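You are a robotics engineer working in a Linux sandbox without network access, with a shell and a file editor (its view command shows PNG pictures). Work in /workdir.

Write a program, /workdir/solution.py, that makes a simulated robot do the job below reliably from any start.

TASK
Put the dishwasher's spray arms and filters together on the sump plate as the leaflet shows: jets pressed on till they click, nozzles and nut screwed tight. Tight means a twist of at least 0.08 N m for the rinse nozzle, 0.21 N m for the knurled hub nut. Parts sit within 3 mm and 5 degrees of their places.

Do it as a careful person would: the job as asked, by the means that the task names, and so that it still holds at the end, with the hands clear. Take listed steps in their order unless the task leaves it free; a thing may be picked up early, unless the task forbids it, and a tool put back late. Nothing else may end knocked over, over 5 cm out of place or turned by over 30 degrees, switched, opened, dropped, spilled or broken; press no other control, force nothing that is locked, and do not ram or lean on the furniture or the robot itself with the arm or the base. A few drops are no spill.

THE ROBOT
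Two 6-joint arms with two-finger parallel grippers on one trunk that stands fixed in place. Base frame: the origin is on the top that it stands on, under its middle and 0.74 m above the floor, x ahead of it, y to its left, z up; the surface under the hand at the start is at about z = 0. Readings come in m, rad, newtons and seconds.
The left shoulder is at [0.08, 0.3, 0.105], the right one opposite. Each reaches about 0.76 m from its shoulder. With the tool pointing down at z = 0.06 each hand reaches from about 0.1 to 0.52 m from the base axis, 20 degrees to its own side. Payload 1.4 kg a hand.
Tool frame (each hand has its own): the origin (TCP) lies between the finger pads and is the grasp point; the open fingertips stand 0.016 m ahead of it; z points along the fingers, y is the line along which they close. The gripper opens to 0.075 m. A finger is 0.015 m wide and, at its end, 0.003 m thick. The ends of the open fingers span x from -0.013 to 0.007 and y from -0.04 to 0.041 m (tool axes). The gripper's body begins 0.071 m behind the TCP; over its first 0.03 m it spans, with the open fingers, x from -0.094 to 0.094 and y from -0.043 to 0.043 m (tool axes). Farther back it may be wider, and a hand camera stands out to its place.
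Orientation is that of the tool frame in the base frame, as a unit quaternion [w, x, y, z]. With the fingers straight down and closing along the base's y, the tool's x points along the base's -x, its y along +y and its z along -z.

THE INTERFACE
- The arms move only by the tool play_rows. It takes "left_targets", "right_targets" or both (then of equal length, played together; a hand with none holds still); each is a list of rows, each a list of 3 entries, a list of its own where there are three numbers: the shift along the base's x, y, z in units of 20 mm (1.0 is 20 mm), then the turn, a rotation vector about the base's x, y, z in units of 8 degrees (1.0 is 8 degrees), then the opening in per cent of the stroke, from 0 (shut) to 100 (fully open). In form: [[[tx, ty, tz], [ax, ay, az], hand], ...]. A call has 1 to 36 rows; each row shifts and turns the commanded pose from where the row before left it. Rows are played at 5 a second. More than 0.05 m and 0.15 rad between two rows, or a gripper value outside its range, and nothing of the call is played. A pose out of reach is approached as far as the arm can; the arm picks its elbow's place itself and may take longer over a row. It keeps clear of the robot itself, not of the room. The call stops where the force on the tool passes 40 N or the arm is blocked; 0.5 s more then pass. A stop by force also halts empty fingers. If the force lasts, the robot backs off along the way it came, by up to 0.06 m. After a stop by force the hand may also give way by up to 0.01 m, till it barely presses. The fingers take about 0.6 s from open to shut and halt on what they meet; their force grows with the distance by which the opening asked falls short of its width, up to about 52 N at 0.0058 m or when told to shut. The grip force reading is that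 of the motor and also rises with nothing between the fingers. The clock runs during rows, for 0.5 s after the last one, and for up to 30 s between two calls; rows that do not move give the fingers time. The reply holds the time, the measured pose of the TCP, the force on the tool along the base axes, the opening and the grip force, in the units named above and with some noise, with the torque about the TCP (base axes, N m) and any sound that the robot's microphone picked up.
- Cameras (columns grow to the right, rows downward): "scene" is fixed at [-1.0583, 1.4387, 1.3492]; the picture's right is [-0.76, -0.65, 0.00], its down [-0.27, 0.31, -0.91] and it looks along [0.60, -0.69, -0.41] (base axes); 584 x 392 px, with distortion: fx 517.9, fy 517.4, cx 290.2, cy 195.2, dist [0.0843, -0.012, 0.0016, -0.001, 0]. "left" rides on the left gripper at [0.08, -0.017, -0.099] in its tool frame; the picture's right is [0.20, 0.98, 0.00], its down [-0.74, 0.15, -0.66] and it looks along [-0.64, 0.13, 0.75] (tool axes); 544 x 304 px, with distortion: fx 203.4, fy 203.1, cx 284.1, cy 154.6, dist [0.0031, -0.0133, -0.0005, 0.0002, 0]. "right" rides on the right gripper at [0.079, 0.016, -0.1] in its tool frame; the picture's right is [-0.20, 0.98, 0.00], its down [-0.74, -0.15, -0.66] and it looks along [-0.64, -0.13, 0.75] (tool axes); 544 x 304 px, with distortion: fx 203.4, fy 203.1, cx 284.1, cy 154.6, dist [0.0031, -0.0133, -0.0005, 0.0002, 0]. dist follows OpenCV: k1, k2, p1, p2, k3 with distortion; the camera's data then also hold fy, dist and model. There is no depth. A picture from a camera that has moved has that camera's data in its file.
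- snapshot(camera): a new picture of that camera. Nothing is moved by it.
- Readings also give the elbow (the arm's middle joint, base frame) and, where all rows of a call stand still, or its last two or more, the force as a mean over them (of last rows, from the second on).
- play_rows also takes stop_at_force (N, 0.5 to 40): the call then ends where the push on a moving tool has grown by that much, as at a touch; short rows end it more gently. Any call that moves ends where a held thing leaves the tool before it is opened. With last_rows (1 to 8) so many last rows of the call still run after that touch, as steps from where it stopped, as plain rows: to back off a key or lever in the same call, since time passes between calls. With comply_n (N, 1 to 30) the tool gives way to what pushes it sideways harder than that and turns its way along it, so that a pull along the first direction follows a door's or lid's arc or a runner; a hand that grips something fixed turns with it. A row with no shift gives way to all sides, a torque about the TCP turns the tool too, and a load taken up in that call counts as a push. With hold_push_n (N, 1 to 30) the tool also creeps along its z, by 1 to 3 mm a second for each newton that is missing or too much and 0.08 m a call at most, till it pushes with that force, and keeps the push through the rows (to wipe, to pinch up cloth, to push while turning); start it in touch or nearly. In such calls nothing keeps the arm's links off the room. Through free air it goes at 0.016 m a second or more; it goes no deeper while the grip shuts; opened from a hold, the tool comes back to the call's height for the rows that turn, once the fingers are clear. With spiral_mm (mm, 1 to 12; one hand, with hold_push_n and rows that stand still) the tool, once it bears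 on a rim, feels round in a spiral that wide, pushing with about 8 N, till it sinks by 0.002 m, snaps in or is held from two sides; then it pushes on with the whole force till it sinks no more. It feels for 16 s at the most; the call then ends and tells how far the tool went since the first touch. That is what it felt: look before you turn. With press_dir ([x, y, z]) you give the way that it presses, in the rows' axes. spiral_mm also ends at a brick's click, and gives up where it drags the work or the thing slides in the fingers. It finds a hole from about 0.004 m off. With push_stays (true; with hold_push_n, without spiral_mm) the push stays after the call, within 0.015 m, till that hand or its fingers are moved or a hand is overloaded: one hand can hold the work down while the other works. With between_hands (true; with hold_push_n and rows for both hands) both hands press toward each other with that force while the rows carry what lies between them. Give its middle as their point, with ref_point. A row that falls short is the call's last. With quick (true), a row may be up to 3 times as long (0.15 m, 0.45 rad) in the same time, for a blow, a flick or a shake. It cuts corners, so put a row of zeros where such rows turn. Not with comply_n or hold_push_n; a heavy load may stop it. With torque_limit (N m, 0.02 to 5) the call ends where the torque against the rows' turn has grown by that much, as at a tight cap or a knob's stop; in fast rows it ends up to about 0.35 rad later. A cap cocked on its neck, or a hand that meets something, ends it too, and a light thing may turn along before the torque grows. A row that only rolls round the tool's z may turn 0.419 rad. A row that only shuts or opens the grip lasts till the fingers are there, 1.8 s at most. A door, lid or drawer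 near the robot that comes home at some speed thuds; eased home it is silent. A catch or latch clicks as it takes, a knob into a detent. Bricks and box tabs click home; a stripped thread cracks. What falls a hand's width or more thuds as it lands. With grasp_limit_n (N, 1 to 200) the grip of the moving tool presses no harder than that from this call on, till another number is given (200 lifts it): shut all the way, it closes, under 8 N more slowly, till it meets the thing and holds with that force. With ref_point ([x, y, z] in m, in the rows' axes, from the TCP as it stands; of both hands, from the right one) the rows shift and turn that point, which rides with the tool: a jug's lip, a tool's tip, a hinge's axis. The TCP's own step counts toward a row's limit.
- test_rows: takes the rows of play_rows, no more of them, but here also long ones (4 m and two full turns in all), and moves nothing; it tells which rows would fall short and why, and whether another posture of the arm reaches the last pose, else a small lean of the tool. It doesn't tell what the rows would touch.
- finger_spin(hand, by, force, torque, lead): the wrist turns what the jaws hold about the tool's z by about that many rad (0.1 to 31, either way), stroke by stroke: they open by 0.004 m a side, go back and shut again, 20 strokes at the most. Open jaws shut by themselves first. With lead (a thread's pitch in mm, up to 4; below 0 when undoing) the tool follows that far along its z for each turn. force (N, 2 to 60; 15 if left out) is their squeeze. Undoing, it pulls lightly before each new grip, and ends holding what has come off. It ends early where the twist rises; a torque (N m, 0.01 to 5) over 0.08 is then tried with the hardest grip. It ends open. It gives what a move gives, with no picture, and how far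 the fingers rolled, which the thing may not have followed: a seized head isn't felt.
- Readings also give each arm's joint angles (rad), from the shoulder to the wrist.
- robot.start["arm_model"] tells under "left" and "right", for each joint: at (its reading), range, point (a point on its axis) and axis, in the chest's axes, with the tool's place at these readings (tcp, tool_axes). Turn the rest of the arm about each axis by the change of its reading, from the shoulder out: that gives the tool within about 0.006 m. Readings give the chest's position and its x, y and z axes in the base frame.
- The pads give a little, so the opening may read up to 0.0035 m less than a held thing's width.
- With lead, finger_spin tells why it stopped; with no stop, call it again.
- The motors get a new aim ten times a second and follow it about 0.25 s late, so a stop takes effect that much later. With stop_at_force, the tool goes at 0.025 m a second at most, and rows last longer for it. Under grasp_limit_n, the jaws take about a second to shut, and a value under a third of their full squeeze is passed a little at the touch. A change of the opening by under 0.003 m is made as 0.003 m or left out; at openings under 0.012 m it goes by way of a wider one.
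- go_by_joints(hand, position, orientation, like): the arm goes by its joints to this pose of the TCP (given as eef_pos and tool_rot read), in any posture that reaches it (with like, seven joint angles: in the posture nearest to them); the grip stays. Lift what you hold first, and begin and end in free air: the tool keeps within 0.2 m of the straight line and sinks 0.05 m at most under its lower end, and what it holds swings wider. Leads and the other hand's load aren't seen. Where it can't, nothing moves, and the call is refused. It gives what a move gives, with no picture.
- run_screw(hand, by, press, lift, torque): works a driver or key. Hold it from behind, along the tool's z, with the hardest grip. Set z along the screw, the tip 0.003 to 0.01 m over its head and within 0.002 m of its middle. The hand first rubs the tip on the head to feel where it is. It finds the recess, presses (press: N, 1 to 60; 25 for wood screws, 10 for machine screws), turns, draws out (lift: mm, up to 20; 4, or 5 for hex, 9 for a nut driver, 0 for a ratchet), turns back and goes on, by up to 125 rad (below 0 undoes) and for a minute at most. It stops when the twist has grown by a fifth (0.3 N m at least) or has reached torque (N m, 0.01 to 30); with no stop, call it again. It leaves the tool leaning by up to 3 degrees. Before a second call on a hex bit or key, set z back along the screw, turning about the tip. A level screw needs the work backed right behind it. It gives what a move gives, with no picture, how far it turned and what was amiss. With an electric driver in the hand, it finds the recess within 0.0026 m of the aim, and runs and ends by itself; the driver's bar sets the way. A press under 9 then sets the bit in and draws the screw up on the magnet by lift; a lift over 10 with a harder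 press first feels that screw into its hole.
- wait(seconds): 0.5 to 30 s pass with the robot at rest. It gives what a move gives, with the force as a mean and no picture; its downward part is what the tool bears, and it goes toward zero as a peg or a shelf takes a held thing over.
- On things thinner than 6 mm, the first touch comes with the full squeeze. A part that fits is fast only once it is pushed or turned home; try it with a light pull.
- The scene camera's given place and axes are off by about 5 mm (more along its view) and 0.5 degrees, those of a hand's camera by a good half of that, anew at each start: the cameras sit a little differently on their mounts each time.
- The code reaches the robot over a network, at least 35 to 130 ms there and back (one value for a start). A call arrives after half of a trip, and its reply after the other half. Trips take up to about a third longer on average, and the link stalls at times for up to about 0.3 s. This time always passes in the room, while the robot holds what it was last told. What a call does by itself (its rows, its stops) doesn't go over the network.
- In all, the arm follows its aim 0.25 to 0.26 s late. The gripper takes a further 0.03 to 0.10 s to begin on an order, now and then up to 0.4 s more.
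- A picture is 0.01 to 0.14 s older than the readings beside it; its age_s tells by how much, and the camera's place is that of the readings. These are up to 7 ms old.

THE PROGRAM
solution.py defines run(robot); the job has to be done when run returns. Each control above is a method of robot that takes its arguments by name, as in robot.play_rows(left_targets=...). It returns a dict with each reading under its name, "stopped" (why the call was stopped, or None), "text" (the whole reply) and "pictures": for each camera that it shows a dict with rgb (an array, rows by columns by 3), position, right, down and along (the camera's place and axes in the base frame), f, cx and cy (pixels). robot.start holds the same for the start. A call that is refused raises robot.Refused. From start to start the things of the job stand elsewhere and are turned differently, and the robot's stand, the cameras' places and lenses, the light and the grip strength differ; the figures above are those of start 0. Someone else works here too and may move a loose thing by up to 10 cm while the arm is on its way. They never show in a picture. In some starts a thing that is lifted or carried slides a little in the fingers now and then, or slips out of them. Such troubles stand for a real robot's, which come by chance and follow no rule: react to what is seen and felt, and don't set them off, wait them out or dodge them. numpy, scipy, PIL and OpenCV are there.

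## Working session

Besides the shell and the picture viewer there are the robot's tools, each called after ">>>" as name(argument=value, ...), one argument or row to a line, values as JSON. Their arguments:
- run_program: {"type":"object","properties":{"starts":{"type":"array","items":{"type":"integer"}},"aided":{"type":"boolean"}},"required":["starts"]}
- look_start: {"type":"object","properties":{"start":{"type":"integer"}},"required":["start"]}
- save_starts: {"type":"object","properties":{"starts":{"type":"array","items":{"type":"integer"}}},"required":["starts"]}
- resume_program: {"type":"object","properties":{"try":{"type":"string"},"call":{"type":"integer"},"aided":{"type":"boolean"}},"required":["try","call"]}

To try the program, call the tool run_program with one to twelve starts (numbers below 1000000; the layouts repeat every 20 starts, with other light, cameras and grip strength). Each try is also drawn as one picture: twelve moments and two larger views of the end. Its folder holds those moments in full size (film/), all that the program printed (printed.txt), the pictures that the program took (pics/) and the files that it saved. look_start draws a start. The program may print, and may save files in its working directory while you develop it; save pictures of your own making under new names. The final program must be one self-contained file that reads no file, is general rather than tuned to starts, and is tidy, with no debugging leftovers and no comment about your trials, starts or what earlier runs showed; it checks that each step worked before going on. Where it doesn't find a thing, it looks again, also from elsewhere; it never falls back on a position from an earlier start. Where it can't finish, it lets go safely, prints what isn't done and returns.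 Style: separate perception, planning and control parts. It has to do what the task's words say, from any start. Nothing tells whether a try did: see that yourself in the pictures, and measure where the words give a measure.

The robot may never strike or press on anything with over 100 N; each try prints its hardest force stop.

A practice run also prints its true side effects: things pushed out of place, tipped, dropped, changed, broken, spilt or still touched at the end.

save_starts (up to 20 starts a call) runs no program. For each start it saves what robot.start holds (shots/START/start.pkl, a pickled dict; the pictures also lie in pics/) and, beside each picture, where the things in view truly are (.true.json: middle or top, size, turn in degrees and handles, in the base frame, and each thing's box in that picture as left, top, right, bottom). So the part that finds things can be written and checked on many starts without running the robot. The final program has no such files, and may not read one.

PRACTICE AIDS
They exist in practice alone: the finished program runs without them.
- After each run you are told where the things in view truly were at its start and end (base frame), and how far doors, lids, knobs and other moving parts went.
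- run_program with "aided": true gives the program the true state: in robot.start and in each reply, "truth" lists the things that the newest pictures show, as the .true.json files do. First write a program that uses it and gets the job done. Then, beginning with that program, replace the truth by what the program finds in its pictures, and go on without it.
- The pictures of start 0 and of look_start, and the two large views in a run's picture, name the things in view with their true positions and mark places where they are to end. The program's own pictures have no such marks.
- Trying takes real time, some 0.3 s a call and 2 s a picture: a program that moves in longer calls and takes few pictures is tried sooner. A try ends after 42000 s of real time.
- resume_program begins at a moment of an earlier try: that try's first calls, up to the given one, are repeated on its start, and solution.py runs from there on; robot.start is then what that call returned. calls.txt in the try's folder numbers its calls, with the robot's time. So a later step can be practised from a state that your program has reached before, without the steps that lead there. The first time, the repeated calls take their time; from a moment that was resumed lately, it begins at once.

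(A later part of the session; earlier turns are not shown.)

```bash
cd /workdir && cut -c1-260 runs/021_start0/trace.txt
```

```text
[6 18s] base left sump plate [334.25 -59.56  -0.  ] 0.47
[13 34s] base left tray [347.38 242.26   0.04] 0.56
[19 52s] base right sump plate [335.94 -57.7   -0.01] 0.57
[24 63s] base right tray [ 346.9  -384.99   -0.01] 0.62
[43 105s] identify 8 views: cup(443,-386) cup(448,298) pip(444,-455) bus(387,321) arm(349,180) jet(242,264) jet(288,266) jet(287,321) jet(333,267) jet(242,320) jet(333,321) sle(387,261) arm(348,-316) noz(300,-456) noz(245,-395) noz(245,-455) noz(300,-395) col(
[43 105s] STEP 0 filter cup cpu 62
[44 137s]  plan right cost 3.3 lean 5 take -16 fit 44 from [ 444. -387.    4.]
[55 150s]  took ['0.53/1.00', '0.48/0.96'] gap 15.0 fit 0.51 in hand [ 4.31  0.17 43.3 ]
[65 165s]  aim [0 0] at [-1.97 -2.29 13.7  -0.11  0.42] fit 0.50/0.67 on 0.54/0.57 (true [299.  13.] z[20. 62.] yaw -29.0 tilt 0) (true [335. -58.] z[  0. 139.] yaw -91.0 tilt 0)
[67 168s]  lowered True [-1.39 -0.62  1.01] (true [300.  14.] z[ 8. 50.] yaw -30.0 tilt 0)
[71 172s]  placed [ 0.19 -0.14  0.48  0.43 -0.38 59.5 ] fit 0.47/0.83 on 0.55/0.61 support [ 0.1  -0.04 -0.51] (true [300.  14.] z[ 8. 50.] yaw -30.0 tilt 0)
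[71 172s] STEP 1 filter cup cpu 67
[72 178s]  plan left cost 4.4 lean 15 take -4 fit -61 from [450. 301.   4.]
[85 193s]  took ['0.46/1.00', '0.46/0.97'] gap 15.0 fit 0.43 in hand [10.63 -0.27 43.76]
[95 208s]  aim [0 0] at [-0.25  0.34 15.17  0.07  0.04] fit 0.55/0.66 on 0.25/0.45 (true [ 299. -130.] z[22. 65.] yaw -147.0 tilt 1) (true [335. -58.] z[  0. 139.] yaw -91.0 tilt 0)
[97 211s]  lowered True [-0.84  0.7   1.14] (true [ 298. -129.] z[ 8. 50.] yaw -147.0 tilt 0)
[101 215s]  placed [ -0.1    0.02   0.11   0.33  -0.67 -45.22] fit 0.52/0.84 on 0.46/0.46 support [ 0.03 -0.03 -0.2 ] (true [ 298. -129.] z[ 8. 50.] yaw -147.0 tilt 0)
[101 215s] STEP 2 overflow pipe cpu 71
[102 224s]  plan right cost 3.5 lean 10 take -30 fit 15 from [ 444. -456.    4.]
[112 235s]  took ['0.56/1.00', '0.53/1.00'] gap 22.8 fit 0.46 in hand [14.73 -0.32 88.7 ]
[122 247s]  aim [0 0] at [-0.38 -0.15 20.75 -0.12  0.06] fit 0.47/0.81 on 0.49/0.38 (true [ 392. -189.] z[ 29. 122.] yaw -45.0 tilt 1) (true [335. -58.] z[  0. 139.] yaw -91.0 tilt 0)
[125 252s]  lowered True [-0.94 -1.48 -0.56] (true [ 391. -190.] z[  8. 101.] yaw -45.0 tilt 1)
[129 256s]  placed [-0.03 -0.26  0.45  0.41 -0.69 44.55] fit 0.54/0.86 on 0.47/0.38 support [ 0.04 -0.    0.07] (true [ 391. -190.] z[  8. 101.] yaw -45.0 tilt 0)
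[129 256s] STEP 3 bearing bush cpu 74
[130 260s]  plan left cost 5.0 lean 20 take 5 fit -45 from [388. 320.   5.]
[140 272s]  took ['0.52/1.00', '0.51/1.00'] gap 30.6 fit 0.42 in hand [ 5.56 -0.25 18.92]
[148 284s]  aim [0 0] at [-0.18  0.04 90.04 -0.04  0.03] fit 0.56/0.78 on 0.38/0.49 (true [334. -58.] z[142. 154.] yaw -140.0 tilt 0) (true [335. -58.] z[  0. 139.] yaw -91.0 tilt 0)
[155 296s]  lowered True [-0.37  0.27  9.25] (true [335. -58.] z[60. 73.] yaw -140.0 tilt 1)
[159 300s]  placed [ -0.2   -0.43   0.3    0.38  -0.12 -59.9 ] fit 0.54/0.83 on 0.38/0.44 support [0.03 0.02 0.02] (true [335. -58.] z[52. 64.] yaw -140.0 tilt 0)
[159 300s] STEP 4 wash arm cpu 78
[159 300s]  plan left cost 6.0 lean 25 take 0 fit -90 from [350. 178.   4.]
[170 315s]  took ['0.52/0.73', '0.39/0.74'] gap 37.7 fit 0.39 in hand [ 5.05  0.27 18.12]
[178 326s]  aim [0 0] at [-0.18  0.2  77.32  0.1   0.01] fit 0.38/0.76 on 0.40/0.19 (true [334. -57.] z[140. 169.] yaw -90.0 tilt 1) (true [335. -58.] z[  0. 139.] yaw -91.0 tilt 0)
[185 338s]  lowered True [ 0.21 -0.57 -0.74] (true [335. -58.] z[63. 91.] yaw -90.0 tilt 0)
[189 342s]  placed [ 0.07 -0.08 -0.01 -0.04  0.01  0.26] fit 0.49/0.52 on 0.42/0.41 support [ 0.    0.02 -0.15] (true [335. -57.] z[64. 90.] yaw -90.0 tilt 0)
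[189 342s] STEP 5 wash jet cpu 82
[189 342s]  plan left cost 4.0 lean 10 take -12 fit -30 from [286. 265.   5.]
[198 355s]  took ['0.61/1.00', '0.52/1.00'] gap 14.6 fit 0.38 in hand [ 4.2  -0.02 17.33]
[208 368s]  aim [0 0] at [1.26 0.98 8.25 0.41 0.22] fit 0.50/0.59 on 0.45/0.88 (true [334. -11.] z[ 89. 106.] yaw -108.0 tilt 0) (true [335. -57.] z[64. 90.] yaw -90.0 tilt 0)
[210 370s]   seen rise 1.4 fit 0.48/0.59 on 0.55/0.88
[210 370s]  lowered True [0.06 0.71 1.92] (true [335. -12.] z[ 83. 100.] yaw -108.0 tilt 0)
[216 377s]   robot: ['heard: snap']
[221 382s]  pressed 18 (true [336. -12.] z[ 82. 100.] yaw -108.0 tilt 0)
[225 386s]  placed [   0.06   -0.12    0.3     0.01    0.15 -119.13] fit 0.57/1.00 on 0.55/0.88 support [-0.12  0.23 89.96] (true [335. -12.] z[82. 99.] yaw -108.0 tilt 0)
[225 386s] STEP 6 wash jet cpu 87
[225 386s]  plan left cost 3.7 lean 10 take 33 fit -60 from [239. 320.   5.]
[233 398s]  took ['0.48/1.00', '0.49/1.00'] gap 14.6 fit 0.44 in hand [ 2.76 -0.04 16.04]
[243 412s]  aim [0 0] at [ 0.51  0.3  10.47 -0.24 -0.32] fit 0.46/0.57 on 0.47/0.74 (true [336.  20.] z[ 91. 108.] yaw 176.0 tilt 1) (true [335. -57.] z[64. 90.] yaw -90.0 tilt 0)
[245 413s]   seen rise 7.4 fit 0.37/0.57 on 0.49/0.70
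[245 413s]   feel round at 1.5 rise 3.3
[247 419s]   seen rise 2.1 fit 0.36/0.57 on 0.49/0.72
[247 419s]  lowered True [-0.69  0.85  2.45] (true [336.  19.] z[ 83. 100.] yaw 176.0 tilt 1)
[253 426s]   robot: ['heard: snap']
[258 432s]  pressed 18 (true [337.  20.] z[80. 97.] yaw 177.0 tilt 1)
[262 436s]  placed [  0.01  -0.05   0.33   0.09  -0.06 178.98] fit 0.55/1.00 on 0.49/0.71 support [ 0.38  0.23 89.89] (true [336.  20.] z[82. 99.] yaw 177.0 tilt 0)
[262 436s] STEP 7 wash jet cpu 92
[262 436s]  plan left cost 3.6 lean 10 take 5 fit -60 from [285. 320.   5.]
[272 449s]  took ['0.51/1.00', '0.46/1.00'] gap 15.0 fit 0.44 in hand [ 3.29 -0.1  17.27]
[279 460s]  aim [0 0] at [-0.03  0.   10.28 -0.22  0.34] fit 0.44/0.59 on 0.47/0.65 (true [336.  52.] z[ 92. 109.] yaw -156.0 tilt 0) (true [335. -58.] z[64. 90.] yaw -91.0 tilt 0)
[281 461s]   seen rise 7.1 fit 0.47/0.59 on 0.48/0.62
[281 461s]   feel round at 1.5 rise 2.9
[283 467s]   seen rise 1.3 fit 0.43/0.59 on 0.49/0.66
[283 467s]  lowered True [-0.34 -0.49  1.85] (true [337.  52.] z[ 83. 100.] yaw -156.0 tilt 0)
[288 473s]   robot: ['heard: snap']
[293 479s]  pressed 15 (true [337.  54.] z[81. 99.] yaw -157.0 tilt 1)
[297 482s]  placed [   0.13   -0.09    0.17    0.06    0.29 -164.36] fit 0.55/1.00 on 0.45/0.64 support [ 0.38  0.49 89.58] (true [337.  54.] z[82. 99.] yaw -157.0 tilt 0)
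[297 482s] STEP 8 wash jet cpu 98
[297 482s]  plan left cost 5.0 lean 20 take 20 fit -61 from [239. 265.   5.]
[300 489s]   TROUBLE in _check_part : the wash jet is not where it was
[312 512s] identify 4 views: jet(275,212)
[312 512s] STEP 8 wash jet cpu 102
[312 512s]  plan left cost 5.0 lean 20 take 4 fit -61 from [331. 319.   5.]
[320 525s]  took ['0.47/1.00', '0.51/1.00'] gap 15.0 fit 0.38 in hand [ 3.22  0.25 16.08]
[330 540s]  aim [0 0] at [-0.34 -0.62 11.79 -0.25 -0.1 ] fit 0.45/0.55 on 0.53/0.47 (true [ 335. -103.] z[ 93. 110.] yaw -155.0 tilt 1) (true [335. -57.] z[64. 90.] yaw -91.0 tilt 0)
[332 542s]   seen rise 2.2 fit 0.46/0.55 on 0.53/0.45
[332 542s]  lowered True [1.06 0.31 2.73] (true [ 334. -102.] z[ 83. 100.] yaw -155.0 tilt 1)
[338 549s]   robot: ['heard: snap']
[343 554s]  pressed 18 (true [ 335. -102.] z[ 83. 100.] yaw -155.0 tilt 1)
[347 558s]  placed [  -0.21    0.1     0.46    0.11    0.15 -149.07] fit 0.52/1.00 on 0.56/0.45 support [ 0.11  0.03 90.74] (true [ 335. -103.] z[82. 99.] yaw -155.0 tilt 0)
[347 558s] STEP 9 wash jet cpu 107
[347 558s]  plan left cost 6.0 lean 25 take -10 fit -59 from [332. 264.   4.]
[355 571s]  took ['0.58/1.00', '0.53/1.00'] gap 14.6 fit 0.60 in hand [ 5.71 -0.16 15.93]
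[365 585s]  aim [0 0] at [ 0.27 -0.86 10.87 -0.18  0.1 ] fit 0.56/0.52 on 0.51/0.35 (true [ 335. -136.] z[ 92. 109.] yaw -139.0 tilt 0) (true [334. -58.] z[64. 90.] yaw -89.0 tilt 0)
[367 586s]   seen rise 2.7 fit 0.58/0.52 on 0.59/0.32
[367 586s]  lowered True [ 0.08 -0.76  2.66] (true [ 336. -137.] z[ 83. 100.] yaw -139.0 tilt 0)
[374 595s]   robot: ['heard: snap']
[379 600s]  pressed 21 (true [ 336. -136.] z[81. 98.] yaw -139.0 tilt 1)
[383 604s]  placed [  -0.17    0.      0.66   -0.09    0.15 -134.37] fit 0.58/1.00 on 0.57/0.27 support [ 0.21  0.15 91.16] (true [ 336. -136.] z[82. 99.] yaw -140.0 tilt 0)
[383 604s] STEP 10 wash jet cpu 111
[384 612s]  plan right cost 6.3 lean 25 take 58 fit 16 from [276. 214.   4.]
[399 633s]  took ['0.51/1.00', '0.45/1.00'] gap 14.6 fit 0.40 in hand [ 6.17 -1.11 19.1 ]
[407 646s]  aim [0 0] at [ 0.03 -0.03 10.89  0.08  0.05] fit 0.47/0.61 on 0.56/0.58 (true [ 331. -169.] z[ 95. 112.] yaw -132.0 tilt 0) (true [335. -58.] z[64. 90.] yaw -89.0 tilt 0)
[409 647s]   seen rise 5.9 fit 0.41/0.61 on 0.59/0.52
[409 647s]   feel round at 1.5 rise -0.5
[411 653s]   seen rise 7.1 fit 0.45/0.61 on 0.60/0.51
[411 653s]  lowered False [ 0.18 -0.39  1.79] (true [ 332. -168.] z[ 86. 103.] yaw -132.0 tilt 0)
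[420 664s]  aim [0 0] at [-0.27  0.98  8.2   0.01  0.47] fit 0.53/0.61 on 0.61/0.58 (true [ 331. -172.] z[ 87. 105.] yaw -132.0 tilt 3) (true [335. -58.] z[58. 98.] yaw -89.0 tilt 3)
[422 665s]   seen rise 5.8 fit 0.45/0.63 on 0.63/0.49
[422 665s]   feel round at 1.5 rise 2.1
[424 671s]   seen rise 5.7 fit 0.46/0.63 on 0.61/0.50
[424 671s]  lowered False [-0.09 -2.22  3.66] (true [ 333. -171.] z[ 82. 100.] yaw -132.0 tilt 3)
[426 673s]   reconsidered wash jet 0.46->0.53 [-1.57 -2.56  0.93 -2.79  1.6  -0.02]
[433 681s]  aim [1. 0.] at [ 1.38 -0.01 11.34  0.07  0.03] fit 0.47/0.69 on 0.59/0.58 (true [ 335. -167.] z[ 94. 113.] yaw -132.0 tilt 3) (true [335. -57.] z[64. 90.] yaw -88.0 tilt 0)
[435 683s]   seen rise 6.7 fit 0.54/0.67 on 0.57/0.51
[435 683s]   feel round at 1.5 rise 1.3
[437 689s]   seen rise 6.8 fit 0.50/0.67 on 0.59/0.51
[437 689s]  lowered False [0.95 0.75 2.91] (true [ 335. -167.] z[ 86. 104.] yaw -132.0 tilt 3)
[446 699s]  aim [-0.81  0.59] at [-1.25  0.65 10.76  0.03  0.03] fit 0.45/0.69 on 0.61/0.55 (true [ 336. -170.] z[ 93. 111.] yaw -132.0 tilt 3) (true [335. -57.] z[64. 90.] yaw -88.0 tilt 0)
[448 700s]   seen rise 7.2 fit 0.49/0.69 on 0.58/0.50
[448 700s]   feel round at 1.5 rise 1.5
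[450 706s]   seen rise 6.9 fit 0.55/0.69 on 0.61/0.50
[450 706s]  lowered False [-1.3   0.66  2.63] (true [ 336. -170.] z[ 85. 103.] yaw -132.0 tilt 3)
[459 716s]  aim [ 0.31 -0.95] at [-0.04 -1.73 12.25 -0.23 -0.11] fit 0.48/0.69 on 0.57/0.54 (true [ 342. -169.] z[ 95. 113.] yaw -132.0 tilt 3) (true [335. -57.] z[64. 90.] yaw -85.0 tilt 0)
[461 718s]   seen rise 1.7 fit 0.54/0.69 on 0.59/0.49
[461 718s]  lowered True [-0.54 -0.88  1.21] (true [ 342. -169.] z[ 84. 102.] yaw -132.0 tilt 3)
[467 725s]   robot: ['heard: snap']
[471 730s]  pressed 18 (true [ 341. -169.] z[ 83. 101.] yaw -133.0 tilt 1)
[475 734s]  placed [  -0.04   -0.12    0.59    0.2     0.24 -138.12] fit 0.55/1.00 on 0.61/0.51 support [-0.2   0.08 93.72] (true [ 341. -169.] z[82. 99.] yaw -133.0 tilt 0)
[475 734s]  nudge wash arm -3.7 right lean 5
[486 749s]  nudged to -0.5 fit 0.47 (true [335. -58.] z[64. 90.] yaw -90.0 tilt 0)
[486 749s] STEP 11 spacer sleeve cpu 129
[487 754s]  plan left cost 4.8 lean 20 take -2 fit -60 from [385. 257.   4.]
[497 765s]  took ['0.67/1.00', '0.71/1.00'] gap 24.8 fit 0.57 in hand [ 6.92 -0.17 22.4 ]
[507 779s]  aim [0 0] at [ 0.37 -1.17 60.72 -0.17 -0.34] fit 0.59/0.73 on 0.44/0.33 (true [335. -60.] z[142. 166.] yaw -149.0 tilt 1) (true [335. -58.] z[  0. 139.] yaw -91.0 tilt 0)
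[513 789s]  lowered True [-1.18  1.38  0.78] (true [334. -58.] z[ 82. 106.] yaw -149.0 tilt 0)
[517 794s]  placed [ -0.09  -0.11   0.15  -0.06   0.15 -44.81] fit 0.55/0.81 on 0.39/0.40 support [-0.   -0.04 -0.03] (true [335. -58.] z[ 82. 106.] yaw -149.0 tilt 0)
[517 794s] STEP 12 rinse arm cpu 133
[518 801s]  plan right cost 4.2 lean 10 take 1 fit 35 from [ 351. -321.    4.]
[528 812s]  took ['0.42/0.83', '0.40/0.83'] gap 28.2 fit 0.45 in hand [ 3.14 -0.01 17.16]
[537 824s]  aim [0 0] at [-0.1  -0.23 35.15 -0.15  0.05] fit 0.39/0.75 on 0.57/0.32 (true [336. -59.] z[140. 163.] yaw 35.0 tilt 0) (true [335. -58.] z[  0. 139.] yaw -91.0 tilt 0)
[541 830s]  lowered True [-0.2   0.47  0.41] (true [335. -58.] z[106. 128.] yaw 35.0 tilt 0)
[545 834s]  placed [-0.07 -0.63  0.23  0.2  -0.05 -0.21] fit 0.45/0.78 on 0.54/0.37 support [ 0.   -0.05 -0.09] (true [335. -58.] z[106. 128.] yaw 35.0 tilt 0)
[545 834s] STEP 13 rinse nozzle cpu 137
[545 834s]  plan right cost 5.7 lean 20 take -2 fit 35 from [ 246. -400.    4.]
[555 848s]  took ['0.53/1.00', '0.56/1.00'] gap 16.0 fit 0.56 in hand [ 5.53  0.16 18.22]
[567 864s]  aim [0 0] at [-0.01 -0.01 11.29  0.   -0.04] fit 0.54/0.68 on 0.49/0.61  (true [335. -57.] z[106. 128.] yaw 35.0 tilt 0)
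[569 866s]   seen rise 3.7 fit 0.52/0.68 on 0.52/0.62
[569 866s]  lowered True [-0.83  0.18  3.35] 
[629 994s]  tight 0.31 after 1130 -59/0.07/16 -59/0.06/16 -60/0.03/16 -60/0.04/16 -60/0.05/16 -60/0.06/16 -60/0.07/16 -60/0.03/16 -60/0.00/16 11/0.08/16 
[633 998s]  placed [  0.08   0.05   0.27   0.03   0.35 112.54] fit 0.32/1.00 on 0.37/0.55 support [ 0.86  3.51 -8.53] 
[633 998s] STEP 14 rinse nozzle cpu 145
[633 998s]  plan right cost 4.4 lean 10 take -62 fit 51 from [ 246. -459.    4.]
[641 1009s]  took ['0.52/0.90', '0.45/1.00'] gap 16.3 fit 0.49 in hand [ 2.61  0.26 16.37]
[653 1026s]  aim [0 0] at [-0.33  0.11 11.03  0.12 -0.05] fit 0.46/0.59 on 0.43/0.73  (true [335. -58.] z[106. 128.] yaw -12.0 tilt 0)
[655 1028s]   seen rise 8.3 fit 0.55/0.59 on 0.47/0.69
[655 1028s]   feel round at 1.5 rise 2.6
[657 1034s]   seen rise 3.7 fit 0.47/0.59 on 0.51/0.69
[657 1034s]  lowered True [-0.15  0.93  2.19] 
[720 1163s]  tight 0.24 after 1110 -60/0.02/16 -59/0.03/16 -60/0.05/16 -59/0.04/16 -59/0.05/16 -59/0.03/16 -59/0.03/16 -59/0.02/16 -59/0.09/16 28/0.01/16 
[724 1166s]  placed [  -0.05   -0.08   -0.16    0.17    0.01 -165.05] fit 0.19/1.00 on 0.41/0.78 support [  1.6    4.85 -32.43] 
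[724 1166s] STEP 15 rinse nozzle cpu 153
[724 1166s]  plan right cost 5.6 lean 20 take -1 fit 27 from [ 302. -399.    4.]
[734 1179s]  took ['0.54/1.00', '0.52/1.00'] gap 16.0 fit 0.49 in hand [ 4.52  0.22 16.37]
[750 1198s]  aim [0 0] at [-0.22  0.35 10.8   0.01 -0.04] fit 0.35/0.62 on 0.25/0.72  (true [335. -58.] z[106. 128.] yaw -40.0 tilt 0)
[752 1200s]   seen rise 3.7 fit 0.41/0.59 on 0.44/0.73
[752 1200s]  lowered True [-0.56 -0.44  3.05] 
[754 1206s]   robot: ['heard: thud']
[759 1214s]   TROUBLE in screw : the fingers did not get hold of the rinse nozzle
[762 1218s] STEP 15 rinse nozzle cpu 158
[762 1218s]  plan right cost 3.0 lean 20 take 82 fit 22 from [ 418. -130.  111.]
[765 1221s]   TROUBLE in _check_part : the rinse nozzle is not where it was
[777 1245s] identify 4 views: rinse nozzle MISSING
[784 1256s] identify 3 views: rinse nozzle MISSING
[791 1269s] identify 3 views: rinse nozzle MISSING
[798 1282s] identify 3 views: rinse nozzle MISSING
[805 1297s] identify 3 views: rinse nozzle MISSING
[812 1310s] identify 3 views: rinse nozzle MISSING
[819 1326s] identify 3 views: rinse nozzle MISSING
[827 1340s] identify 3 views: rinse nozzle MISSING
[834 1353s] identify 3 views: rinse nozzle MISSING
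[842 1370s] identify 3 views: rinse nozzle MISSING
[849 1382s] identify 3 views: rinse nozzle MISSING
[857 1396s] identify 3 views: rinse nozzle MISSING
[864 1410s] identify 3 views: rinse nozzle MISSING
[871 1421s] identify 3 views: rinse nozzle MISSING
[878 1432s] identify 3 views: rinse nozzle MISSING
[888 1453s] identify 4 views: rinse nozzle MISSING
[895 1465s] identify 3 views: rinse nozzle MISSING
[902 1478s] identify 3 views: rinse nozzle MISSING
[909 1491s] identify 3 views: rinse nozzle MISSING
[916 1505s] identify 3 views: rinse nozzle MISSING
[923 1519s] identify 3 views: rinse nozzle MISSING
[930 1534s] identify 3 views: rinse nozzle MISSING
[938 1548s] identify 3 views: rinse nozzle MISSING
[945 1560s] identify 3 views: rinse nozzle MISSING
[953 1576s] identify 3 views: rinse nozzle MISSING
[960 1588s] identify 3 views: rinse nozzle MISSING
[968 1602s] identify 3 views: rinse nozzle MISSING
[973 1609s]   TROUBLE in go : there is no free way for the left hand
[975 1612s] identify 3 views: rinse nozzle MISSING
[982 1624s] identify 3 views: rinse nozzle MISSING
[989 1635s] identify 3 views: rinse nozzle MISSING
[999 1656s] identify 4 views: rinse nozzle MISSING
[1006 1668s] identify 3 views: rinse nozzle MISSING
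[1013 1680s] identify 3 views: rinse nozzle MISSING
[1020 1693s] identify 3 views: rinse nozzle MISSING
[1027 1707s] identify 3 views: rinse nozzle MISSING
[1034 1721s] identify 3 views: rinse nozzle MISSING
[1041 1736s] identify 3 views: rinse nozzle MISSING
[1049 1750s] identify 3 views: rinse nozzle MISSING
[1056 1762s] identify 3 views: rinse nozzle MISSING
[1064 1778s] identify 3 views: rinse nozzle MISSING
[1071 1791s] identify 3 views: rinse nozzle MISSING
[1079 1804s] identify 3 views: rinse nozzle MISSING
[1086 1818s] identify 3 views: rinse nozzle MISSING
[1093 1829s] identify 3 views: rinse nozzle MISSING
[1100 1841s] identify 3 views: rinse nozzle MISSING
[1101 1844s] END cpu 241
```

View /workdir/runs/021_start0/film.png

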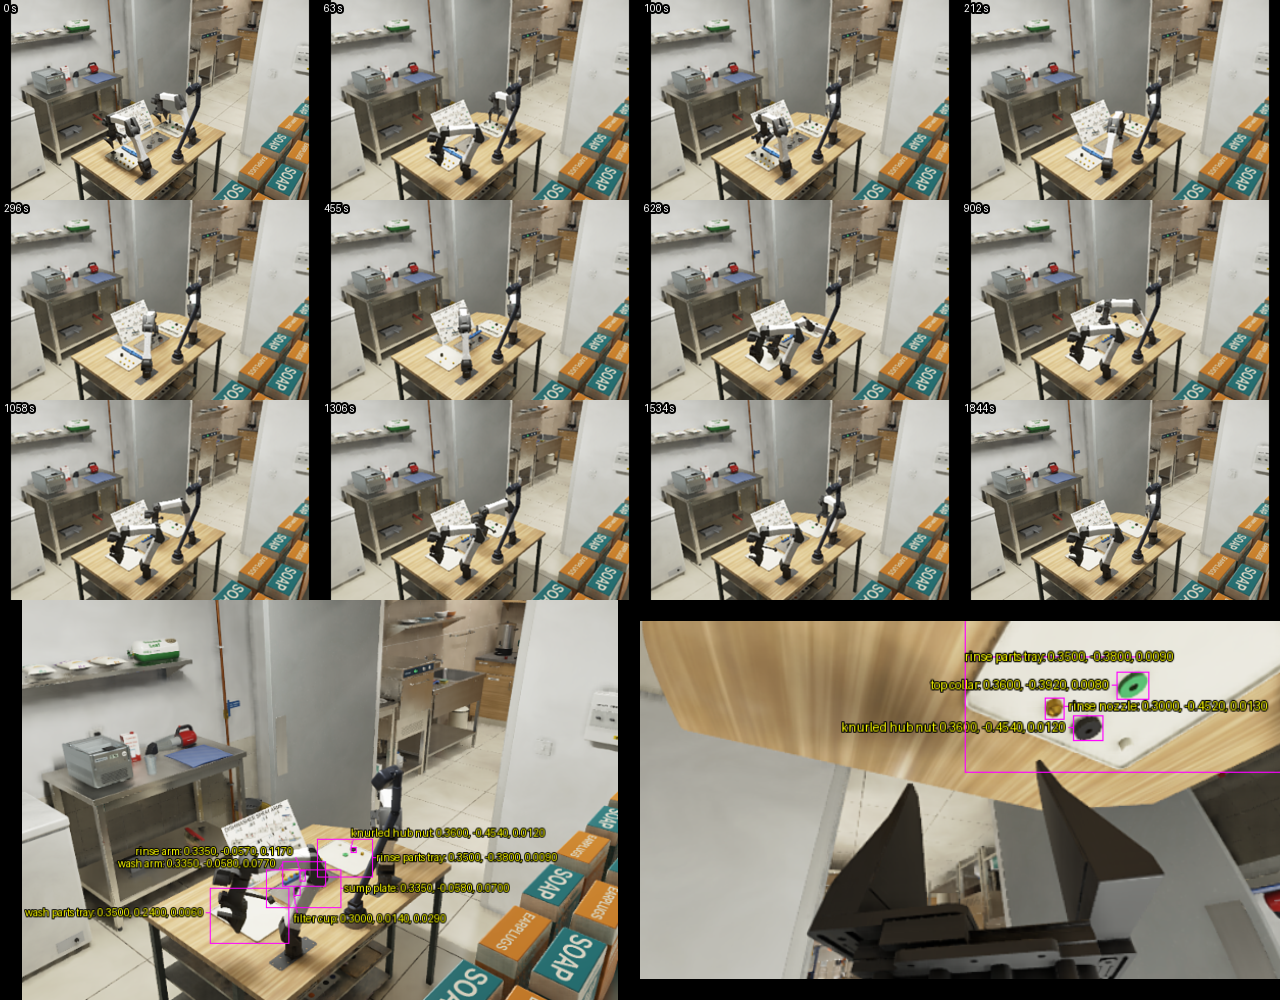

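```bash
cd /workdir && grep -v MISSING runs/021_start1/trace.txt | cut -c1-230 | awk 'NR>=5' | grep -v "took\|lowered True" | sed 's/(true [^)]*) *$//' | tail -n +22; cat runs/021_start1/trace.txt | grep -A8 "STEP 15" | head -12
```

```text
[161 287s] STEP 4 wash arm cpu 78
[161 287s]  plan left cost 5.5 lean 20 take -0 fit -90 from [350. 229.   4.]
[180 312s]  aim [0 0] at [ 0.75 -0.04 77.73 -0.29  0.  ] fit 0.41/0.76 on 0.54/0.22 (true [321. -20.] z[141. 167.] yaw -90.0 tilt 0) 
[191 327s]  placed [  0.31  -0.2   -0.24   0.13   0.22 178.9 ] fit 0.46/0.55 on 0.42/0.42 support [0.03 0.02 0.01] 
[191 327s] STEP 5 wash jet cpu 82
[191 327s]  plan left cost 4.5 lean 15 take 4 fit -45 from [287. 316.   5.]
[207 352s]  aim [0 0] at [ 0.04  0.25 11.49 -0.01 -0.07] fit 0.45/0.55 on 0.50/0.66 (true [321. -65.] z[ 91. 108.] yaw -140.0 tilt 0) 
[209 354s]   seen rise 2.4 fit 0.45/0.55 on 0.49/0.64
[217 362s]   robot: ['heard: snap']
[222 367s]  pressed 24 
[226 371s]  placed [ 0.42 -0.05  0.66  0.09  0.18 44.5 ] fit 0.54/1.00 on 0.51/0.62 support [  0.1   -0.3  -86.48] 
[226 371s] STEP 6 wash jet cpu 87
[226 371s]  plan left cost 5.1 lean 20 take 23 fit -57 from [287. 371.   4.]
[244 398s]  aim [0 0] at [-0.65 -0.58 11.37 -0.09  0.2 ] fit 0.46/0.55 on 0.44/0.35 (true [324. -98.] z[ 92. 109.] yaw -169.0 tilt 0) 
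[246 400s]   seen rise 2.9 fit 0.42/0.55 on 0.55/0.35
[251 406s]   robot: ['heard: snap']
[256 411s]  pressed 15 
[260 414s]  placed [ 0.04  0.02  0.33  0.15 -0.15 14.86] fit 0.46/1.00 on 0.49/0.29 support [ -0.78  -1.19 -86.64] 
[260 414s] STEP 7 wash jet cpu 92
[260 414s]  plan left cost 5.8 lean 25 take 12 fit -57 from [333. 371.   5.]
[282 445s]  aim [0 0] at [-0.06  0.45 10.34 -0.06 -0.01] fit 0.41/0.53 on 0.57/0.22 (true [ 327. -132.] z[ 92. 109.] yaw -159.0 tilt 1) 
[284 446s]   seen rise 2.0 fit 0.48/0.53 on 0.63/0.20
[289 452s]   robot: ['heard: snap']
[293 457s]  pressed 15 
[297 460s]  placed [-0.05  0.09 -0.   -0.15 -0.   14.72] fit 0.48/1.00 on 0.51/0.17 support [ -0.27  -0.71 -86.78] 
[297 460s] STEP 8 wash jet cpu 96
[297 460s]  plan left cost 3.8 lean 10 take 36 fit -27 from [242. 371.   4.]
[313 485s]  aim [0 0] at [-0.07  0.07 10.47  0.14  0.06] fit 0.46/0.55 on 0.52/0.69 (true [318.  24.] z[ 90. 107.] yaw -153.0 tilt 1) 
[315 486s]   seen rise 2.9 fit 0.46/0.55 on 0.52/0.66
[321 493s]   robot: ['heard: snap']
[326 498s]  pressed 18 
[330 502s]  placed [ 0.1   0.07  0.46 -0.12  0.05 29.35] fit 0.49/1.00 on 0.52/0.68 support [ -0.23   0.17 -85.81] 
[330 502s] STEP 9 wash jet cpu 101
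[330 502s]  plan left cost 3.8 lean 10 take 36 fit -56 from [242. 317.   4.]
[345 523s]  aim [0 0] at [ 0.03 -0.36 11.18 -0.04  0.1 ] fit 0.30/0.59 on 0.47/0.55 (true [315.  58.] z[ 93. 110.] yaw 179.0 tilt 1) 
[347 525s]   seen rise 2.1 fit 0.43/0.59 on 0.50/0.52
[352 532s]   robot: ['heard: snap']
[355 535s]  pressed 15 
[359 538s]  placed [ 0.24 -0.1   0.42  0.09 -0.15 -0.38] fit 0.58/1.00 on 0.46/0.54 support [ -0.16   0.27 -85.8 ] 
[359 538s] STEP 10 wash jet cpu 106
[359 538s]  plan left cost 3.7 lean 10 take -1 fit -26 from [333. 317.   4.]
[374 558s]  aim [0 0] at [-0.01  0.18 10.54  0.07  0.01] fit 0.51/0.61 on 0.50/0.52 (true [314.  91.] z[ 91. 108.] yaw -115.0 tilt 0) 
[376 560s]   seen rise 3.0 fit 0.49/0.61 on 0.54/0.52
[383 568s]   robot: ['heard: snap']
[386 571s]  pressed 21 
[390 575s]  placed [ 0.14  0.03  0.27  0.03  0.34 59.57] fit 0.52/1.00 on 0.51/0.53 support [  0.03  -0.03 -86.79] 
[390 575s]  nudge wash arm -3.2 right lean 10
[403 596s]  nudged to 0.4 fit 0.43 
[403 596s] STEP 11 spacer sleeve cpu 112
[404 601s]  plan left cost 4.3 lean 20 take 2 fit -45 from [377. 278.   4.]
[423 625s]  aim [0 0] at [ 0.67 -1.15 60.38 -0.15 -0.3 ] fit 0.50/0.72 on 0.44/0.33 (true [323. -22.] z[140. 165.] yaw -46.0 tilt 0) 
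[426 630s]   feel round at 23.80000000000001 rise 40.5
[427 635s]  lowered False [ 0.61 -0.61 40.95] 
[435 644s]  aim [0 0] at [ 0.1   0.11 59.91 -0.04 -0.01] fit 0.51/0.72 on 0.42/0.33 (true [322. -21.] z[140. 164.] yaw -46.0 tilt 0) 
[445 658s]  placed [  0.26   0.29   0.36   0.06  -0.17 -45.23] fit 0.58/0.83 on 0.41/0.32 support [-0.01  0.01  0.12] 
[445 658s] STEP 12 rinse arm cpu 118
[446 664s]  plan right cost 4.7 lean 15 take 0 fit 35 from [ 350. -265.    4.]
[449 669s]   TROUBLE in _check_part : the top collar is not where it was
[461 691s] identify 4 views: col(389,-357)
[461 691s] STEP 12 rinse arm cpu 122
[461 691s]  plan right cost 4.7 lean 15 take 0 fit 35 from [ 350. -265.    4.]
[480 717s]  aim [0 0] at [-1.88  0.38 34.55 -0.01  0.45] fit 0.32/0.75 on 0.52/0.28 (true [319. -22.] z[139. 163.] yaw 35.0 tilt 1) 
[488 727s]  placed [-0.12 -0.23 -0.13 -0.37 -0.05  0.19] fit 0.44/0.76 on 0.45/0.30 support [-0.   -0.   -0.19] 
[488 727s] STEP 13 rinse nozzle cpu 126
[488 727s]  plan right cost 7.1 lean 25 take -4 fit 50 from [ 300. -342.    4.]
[507 753s]  aim [0 0] at [ 0.04 -0.02 11.29 -0.03  0.01] fit 0.40/0.64 on 0.42/0.74  
[509 755s]   seen rise 3.5 fit 0.46/0.62 on 0.48/0.70
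[567 877s]  tight 0.25 after 1118 -59/0.05/16 -59/0.02/16 -59/0.07/16 -60/0.06/16 -60/0.04/16 -60/0.08/16 -59/0.04/16 -60/0.05/16 -59/0.09/16 22/-0.02/16 
[571 880s]  placed [  0.05  -0.02   0.29  -0.4    0.23 127.66] fit 0.44/1.00 on 0.41/0.65 support [0.48 3.71 2.5 ] 
[571 880s] STEP 14 rinse nozzle cpu 135
[571 880s]  plan right cost 5.2 lean 15 take -59 fit 47 from [ 246. -402.    4.]
[593 912s]  aim [0 0] at [-0.07 -0.1  11.22  0.07 -0.11] fit 0.44/0.60 on 0.38/0.82  
[595 913s]   seen rise 5.9 fit 0.48/0.60 on 0.45/0.77
[595 913s]   feel round at 1.5 rise 3.0
[597 919s]   seen rise 6.7 fit 0.50/0.60 on 0.46/0.74
[597 919s]  lowered False [-0.26  0.67  2.6 ] 
[612 934s]  aim [0 0] at [ 0.51  0.41 11.73 -0.07 -0.31] fit 0.40/0.60 on 0.43/0.81  
[614 935s]   seen rise 3.2 fit 0.43/0.60 on 0.47/0.73
[674 1059s]  tight 0.28 after 1116 -59/0.04/16 -60/0.08/16 -59/0.07/16 -59/0.04/16 -59/0.02/16 -60/0.03/16 -59/0.02/16 -59/0.10/16 -59/0.11/16 23/0.01/16 
[678 1062s]  placed [   0.      0.      0.      0.     -0.   -177.11] fit 0.08/1.00 on 0.29/0.78 support [  1.91   5.81 -30.73] 
[678 1062s] STEP 15 rinse nozzle cpu 145
[678 1062s]  plan right cost 6.4 lean 20 take -4 fit 29 from [ 301. -402.    4.]
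[705 1096s]  aim [0 0] at [ 1.24 -0.05 12.41 -0.1  -0.05] fit 0.34/0.64 on 0.15/0.72  
[707 1097s]   seen rise 15.1 fit 0.31/0.64 on 0.25/0.77
[707 1097s]   feel round at 1.5 rise 2.9
[709 1103s]   seen rise 14.1 fit 0.34/0.64 on 0.30/0.78
[709 1103s]  lowered False [1.2  0.95 3.51] 
[714 1114s]   robot: ['heard: thud']
[716 1118s]   reconsidered rinse arm 0.08->0.41 [  0.26   1.31  -0.25  -0.43  -0.59 -12.39]
[719 1123s]   TROUBLE in screw : the fingers did not get hold of the rinse nozzle
[722 1126s] STEP 15 rinse nozzle cpu 151
[722 1126s]  plan right cost 3.1 lean 20 take 85 fit 25 from [ 388. -101.  122.]
[725 1129s]   TROUBLE in _check_part : the rinse nozzle is not where it was
[735 1145s]   TROUBLE in go : there is no free way for the right hand
[850 1360s]   TROUBLE in go : there is no free way for the right hand
[965 1578s]   TROUBLE in go : there is no free way for the right hand
[1073 1777s] END cpu 238
[678 1062s] STEP 15 rinse nozzle cpu 145
[678 1062s]  plan right cost 6.4 lean 20 take -4 fit 29 from [ 301. -402.    4.]
[689 1077s]  took ['0.46/1.00', '0.47/1.00'] gap 16.0 fit 0.51 in hand [ 5.11 -0.1  16.66]
[705 1096s]  aim [0 0] at [ 1.24 -0.05 12.41 -0.1  -0.05] fit 0.34/0.64 on 0.15/0.72  (true [320. -20.] z[106. 128.] yaw -39.0 tilt 0)
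[707 1097s]   seen rise 15.1 fit 0.31/0.64 on 0.25/0.77
[707 1097s]   feel round at 1.5 rise 2.9
[709 1103s]   seen rise 14.1 fit 0.34/0.64 on 0.30/0.78
[709 1103s]  lowered False [1.2  0.95 3.51] 
[714 1114s]   robot: ['heard: thud']
--
[722 1126s] STEP 15 rinse nozzle cpu 151
[722 1126s]  plan right cost 3.1 lean 20 take 85 fit 25 from [ 388. -101.  122.]
```

```bash
cd /workdir && cat src/40_scene.py
```

```text
# ======================================================================== perception: the scene

def spread(shift, turn):
    """Six standard deviations: of a shift (one number or three), and of a turn in degrees (likewise)."""
    return np.r_[np.broadcast_to(shift, 3), np.broadcast_to(turn, 3) * DEG]


class Frame:
    """A pose within a parent frame, whose six errors are part of the scene's Kalman filter."""

    def __init__(self, scene, parent, local, deviation):
        self.parent, self.local, self.index = parent, local, scene.enrol(self, deviation)

    def own_pose(self, error):
        return self.local @ twist(error)

    def own_twists(self):
        return adjoint(self.pose())

    def absorb(self, error):
        self.local = self.own_pose(error)

    def pose(self, errors=None):
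        """The pose in the base frame, or what it would be with these corrections."""
        own = self.own_pose(np.zeros(6) if errors is None else errors[self.index])
        return own if self.parent is None else self.parent.pose(errors) @ own

    def twists(self, size):
        """How each error of the scene moves this frame, as twists in the base frame."""
        result = np.zeros((6, size)) if self.parent is None else self.parent.twists(size)
        result[:, self.index] += self.own_twists()
        return result

    def rides_on(self, frame):
        return self is frame or (self.parent is not None and self.parent.rides_on(frame))

    @property
    def place(self):
        return self.pose()[:3, 3]


class Joints(Frame):
    """The tool as the joint readings place it; its errors are the readings' offsets."""

    def __init__(self, scene, parent, kinematics):
        super().__init__(scene, parent, None, np.array([.5, .7, .7, 2.2, 2.2, 2.2]) * DEG)
        self.kinematics, self.posture, self.offsets = kinematics, kinematics.home, np.zeros(6)

    def own_pose(self, error):
        return self.kinematics.tool(self.posture + self.offsets + error)

    def own_twists(self):
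        return adjoint(self.parent.pose()) @ self.kinematics.jacobian(self.posture + self.offsets, np.zeros(3))

    def absorb(self, error):
        self.offsets = self.offsets + error


class Thing(Frame):
    def __init__(self, scene, shape, parent=None):
        super().__init__(scene, parent, np.eye(4), spread(.01, .01))
        self.shape = shape
        self.fit, self.seen = 1., 0.    # how well it matched the last picture, and what share of it was in view


class Hand:
    """Where an arm's tool and camera truly are, given its readings."""

    WANDER = spread(.8, .25)    # the error that changes from posture to posture

    def __init__(self, scene, start, side):
        self.scene, self.side, self.kinematics = scene, side, Kinematics(start, side)
        self.base = Frame(scene, None, np.eye(4), spread(15, (.5, .9, .3)))
        self.joints = Joints(scene, self.base, self.kinematics)
        self.flange = Frame(scene, self.joints, np.eye(4), spread((1, 1, 2), .1))
        self.tool = Frame(scene, self.flange, np.eye(4), self.WANDER)
        mount = inverse(self.kinematics.home_tool) @ Picture(start['pictures'][side]).read_pose
        self.camera = Frame(scene, self.tool, pose(place=-2 * UP) @ mount, spread(2.5, .25))
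        self.gap = 1000 * start[side + '_finger_gap']
        self.fingers = Thing(scene, hand_shapes(side, self.gap)[0], self.tool)
        scene.constrain(self.tool, None, spread(3, 90))

    def follow(self, posture, gap):
        """Takes in a new reading."""
        travel = length(posture - self.joints.posture)
        if travel > 3e-4:
            kept = np.exp(-(travel + .015) / .6)
            self.tool.local = twist(kept * untwist(self.tool.local))
            self.scene.loosen(self.tool, np.sqrt(1 - kept ** 2) * self.WANDER, kept)
        self.joints.posture = posture
        if abs(gap - self.gap) > .3:
            self.gap, self.fingers.shape = gap, hand_shapes(self.side, gap)[0]

    def tool_at(self, posture):
        """The tool's true pose at these readings."""
        return (self.base.local @ self.kinematics.tool(posture + self.joints.offsets)
                @ self.flange.local @ self.tool.local)

    def posture_for(self, goal, near=None):
        """The readings at which the tool truly is at the goal, and their margin to the joints' limits."""
        goal = inverse(self.base.local) @ goal @ inverse(self.flange.local @ self.tool.local)
        posture, found = self.kinematics.solve(goal, None if near is None else near + self.joints.offsets)
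        posture = posture - self.joints.offsets
        return posture, np.where(found, self.kinematics.margin(posture), -1.)


class Sight:
    """The edges of one thing that a camera should see."""

    def __init__(self, picture, camera, shape, where, screens):
        edges = shape.edges(transform(inverse(where), camera[:3, 3]))
        relative = inverse(camera) @ where
        points = transform(relative, edges[:, :3])
        pixels = picture.project(points)
        stretch = picture.project(points + .1 * edges[:, 3:] @ relative[:3, :3].T) - pixels
        visible = ~shape.hides(*self.rays(camera, where, transform(where, edges[:, :3])))
        whole = max(visible.sum(), 1)
        visible &= picture.contains(pixels) & (length(points[:, :2]) < 1.6 * points[:, 2]) & (length(stretch) > .01)
        for other, there in screens:
            if visible.any():
                eye, rays = self.rays(camera, there, transform(where, edges[visible, :3]))
                if length(np.cross(rays / length(rays)[:, None], eye)).min() < np.hypot(other.reach, other.height):
                    visible[visible] = ~other.hides(eye, rays, skin=-1. if other.name == 'hand' else 0.)
        self.share = visible.sum() / whole
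        self.own_points, self.points = edges[visible, :3], points[visible]
        self.normals = stretch[visible, ::-1] * [1, -1] / length(stretch[visible])[:, None]
        self.weights = np.minimum(length(stretch[visible]) * 10 / 3, 1)

    @staticmethod
    def rays(camera, where, points):
        eye = transform(inverse(where), camera[:3, 3])
        return eye, transform(inverse(where), points) - eye

    def gradients(self, picture, points):
        """How far a twist of the thing, in the camera's frame, moves each edge along its normal."""
        pixels = picture.project(points)
        slopes = np.einsum('kni,ni->nk', picture.project(points + .01 * np.eye(3)[:, None]) - pixels, self.normals) * 100
        return np.c_[slopes, np.cross(points, slopes)]

    def match(self, picture, points):
        return self.weights @ picture.support(picture.project(points), self.normals, 0) / max(self.weights.sum(), 4)


def best_shift(picture, points, normals, weights, twists, scales, random):
    """Searches a normal distribution for the motion of the points that best lays them on the picture's edges.

    One standard deviation of each unknown gives each point a twist, and moves it by about `scales` pixels.
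    """
    moves = (twists[:, :3] + np.cross(twists[:, 3:], points[:, :, None], axis=1)).transpose(2, 0, 1)

    def scores(trials, level):
        pixels = picture.project(points + np.tensordot(trials, moves, 1))
        return picture.support(pixels, normals, level) @ weights - (trials ** 2).sum(-1) / 4

    effort = np.clip(np.log(np.prod(np.maximum(scales, 1))) / 5, .25, 1.5)
    trials = 1.3 * random.standard_normal((int(1500 * effort), len(scales)))
    trials = trials[np.argsort(-scores(trials, 1 + int(length(scales) > 12)))]
    for step, level, keep in ((3, 1, 48), (2, 1, 36), (1.4, 1, 24), (1.4, 1, 16), (1, 0, 12), (.7, 0, 6), (.5, 0, 4)):
        trials = trials[:int(np.ceil(keep * effort)), None]
        tries = random.standard_normal((len(trials), int(100 / keep ** .5), len(scales)))
        tries *= np.minimum(step / scales, .6) * (random.random(tries.shape) < 2.5 / len(scales))
        trials = np.concatenate([trials, trials + tries], axis=1)
        score = scores(trials, level)
        trials = trials[np.arange(len(trials)), score.argmax(1)][np.argsort(-score.max(1))]
    return trials[0]


class Scene:
    """A Kalman filter over the poses of all things and the errors of both arms."""

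    def __init__(self, start):
        self.frames, self.things, self.covariance = [], [], np.zeros((0, 0))
        self.random = np.random.default_rng(0)
        self.hands = {side: Hand(self, start, side) for side in ('left', 'right')}

    @property
    def size(self):
        return len(self.covariance)

    def remember(self):
        """The present state, for `recall` to return to."""
        return self.covariance.copy(), list(self.things), [(frame, dict(vars(frame))) for frame in self.frames]

    def recall(self, memory):
        covariance, things, states = memory
        self.covariance, self.things, self.frames = covariance.copy(), list(things), [frame for frame, _ in states]
        for frame, state in states:
            vars(frame).update(state)

    def enrol(self, frame, deviation):
        index = slice(self.size, self.size + 6)
        self.covariance = np.pad(self.covariance, (0, 6))
        self.covariance[index, index] = np.diag(deviation ** 2)
        self.frames.append(frame)
        return index

    def stand(self, thing, where, deviation, seen_from):
        """Takes a thing to stand here, as it was seen from a frame whose own place is less certain."""
        self.put(thing, None, where, deviation * [0, 0, 1, 1, 1, 0] + spread((40, 40, 0), (0, 0, 20)))
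        self.constrain(thing, seen_from, deviation + spread((0, 0, 99), (99, 99, 0)))
        if thing not in self.things:
            self.things.append(thing)

    def lose(self, thing):
        """The thing is not where it was thought to be; that place is kept as the first to search."""
        self.reparent(thing, None)
        self.things.remove(thing)

    def loosen(self, frame, deviation, kept=1., axes=np.eye(4)):
        """Makes a frame's pose less certain, as when it may have moved along and about these axes of its own."""
        self.covariance[frame.index] *= kept
        self.covariance[:, frame.index] *= kept
        self.covariance[frame.index, frame.index] += (adjoint(axes) * deviation) @ (adjoint(axes) * deviation).T

    def relative_twists(self, frame, reference):
        twists = frame.twists(self.size) - (0 if reference is None else reference.twists(self.size))
        return adjoint(inverse(frame.pose())) @ twists

    def constrain(self, frame, reference, deviation, miss=np.zeros(6)):
        """Takes in that a frame's pose relative to another is off by `miss`, give or take the deviation."""
        rows = self.relative_twists(frame, reference)
        gain = self.covariance @ rows.T @ np.linalg.inv(rows @ self.covariance @ rows.T + np.diag(deviation ** 2))
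        self.covariance = self.covariance - gain @ rows @ self.covariance
        self._correct(gain @ miss)

    def reparent(self, thing, parent):
        """From now on the thing moves with another frame."""
        change = np.eye(self.size)
        change[thing.index] = self.relative_twists(thing, parent)
        self.covariance = change @ self.covariance @ change.T
        thing.local = thing.pose() if parent is None else inverse(parent.pose()) @ thing.pose()
        thing.parent = parent

    def put(self, thing, parent, local, deviation):
        """Forgets where the thing was, and takes it to be here."""
        thing.parent, thing.local = parent, local
        self.loosen(thing, deviation, kept=0.)

    def _correct(self, errors):
        for frame in self.frames:
            frame.absorb(errors[frame.index])

    def floor(self, points):
        """The points, set down on the table, a tray or the plate."""
        result = np.asarray(points) * [1., 1, 0]
        for thing in self.things:
            if thing.shape in FLOORS:
                inside = np.abs(transform(inverse(thing.pose()), result)) < thing.shape.box[1]
                result[..., 2] += FLOORS[thing.shape] * inside[..., :2].all(-1)
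        return result

    def _sights(self, picture, hand, things, errors):
        camera = hand.camera.pose(errors)
        screens = {thing: (thing.shape, thing.pose(errors))
                   for thing in self.things + [hand.fingers for hand in self.hands.values()]}
        sights = {}
        for thing in things:
            others = [screen for other, screen in screens.items() if other is not thing and other.shape is not TRAY]
            sight = Sight(picture, camera, *screens[thing], others)
            if sight.weights.sum() > 3:
                sights[thing] = sight
        return sights

    def _align(self, picture, sights, twists):
        """Coarse corrections, sought along the few directions in which the picture may differ most."""
        values, vectors = np.linalg.eigh(self.covariance)
        root = vectors * np.sqrt(values.clip(0))
        effect = np.zeros((self.size, self.size))
        for thing, sight in sights.items():
            rows = sight.gradients(picture, sight.points) * np.sqrt(sight.weights / sight.weights.sum())[:, None]
            effect += (twists[thing] @ root).T @ (rows.T @ rows) @ twists[thing] @ root
        values, vectors = np.linalg.eigh(effect / np.sqrt(max(len(sights), 1)))
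        large = np.flatnonzero(values > .12)[-10:]
        if values[-1] < .4:
            return np.zeros(self.size)
        modes, scales = root @ vectors[:, large], np.sqrt(values[large])
        samples = []
        for thing, sight in sights.items():
            every = slice(0, None, 1 + len(sight.points) // (900 // (len(sights) + 5)))
            weights = sight.weights[every] * 4 * np.sqrt(sight.weights.sum()) / sight.weights[every].sum()
            samples.append((sight.points[every], sight.normals[every], weights,
                            np.repeat([twists[thing] @ modes], len(weights), axis=0)))
        return modes @ best_shift(picture, *map(np.concatenate, zip(*samples)), scales, self.random)

    def _refine(self, picture, hand, sights, twists, errors):
        """Fine corrections, their covariance, and how well each thing then matches."""
        for reach in (3, 2.5, 2, 2, 1.5, 1.5):
            information, pull, fits = np.zeros((self.size, self.size)), np.zeros(self.size), {}
            camera = inverse(hand.camera.pose(errors))
            for thing, sight in sights.items():
                points = transform(camera @ thing.pose(errors), sight.own_points)
                offsets, strength = picture.nearest_edges(picture.project(points), sight.normals, reach)
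                weights = sight.weights * np.minimum(strength / 10, 1) ** 2 / (1 + (3 * offsets / reach) ** 2) ** 2
                fits[thing] = sight.match(picture, points)
                trust = np.clip(fits[thing] / .15 - .7, 0 if reach < 2.5 else .5, 1)
                weights *= trust * min(1, 2 / np.sqrt(weights.sum() + 1e-9)) / .3 ** 2
                rows = sight.gradients(picture, points)
                information += twists[thing].T @ (rows.T @ (rows * weights[:, None])) @ twists[thing]
                pull += twists[thing].T @ (rows.T @ (weights * offsets))
            covariance = np.linalg.solve(np.eye(self.size) + self.covariance @ information, self.covariance)
            errors = covariance @ (pull + information @ errors)
        return errors, (covariance + covariance.T) / 2, fits

    def observe(self, picture, hand, attempts=1):
        """Fits the things to a picture from this hand, and notes on each how well it matched."""
        things = self.things + [hand.fingers]
        expected = self._sights(picture, hand, things, None)
        to_camera, camera_twists = adjoint(inverse(hand.camera.pose())), hand.camera.twists(self.size)
        twists = {thing: to_camera @ (thing.twists(self.size) - camera_twists) for thing in things}
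        results = []
        for _ in range(attempts):
            errors = self._align(picture, expected, twists)
            sights = self._sights(picture, hand, things, errors) if errors.any() else expected
            errors, covariance, fits = self._refine(picture, hand, sights, twists, errors)
            merit = sum(fit * np.sqrt(sights[thing].weights.sum()) for thing, fit in fits.items())
            results.append((merit, errors, covariance, fits, sights))
        _, errors, self.covariance, fits, sights = max(results, key=lambda result: result[0])
        self._correct(errors)
        for thing in things:
            thing.fit, thing.seen = (fits[thing], sights[thing].share) if thing in sights else (thing.fit, 0.)

    def reconsider(self, picture, hand, thing, deviation, axes=np.eye(4)):
        """Takes a thing to have moved within the deviation, if it then matches the picture clearly better."""
        before, fit = self.remember(), thing.fit
        self.loosen(thing, deviation, axes=axes)
        self.observe(picture, hand, attempts=3)
        if thing.fit < max(fit + .07, .22):
            self.recall(before)
```

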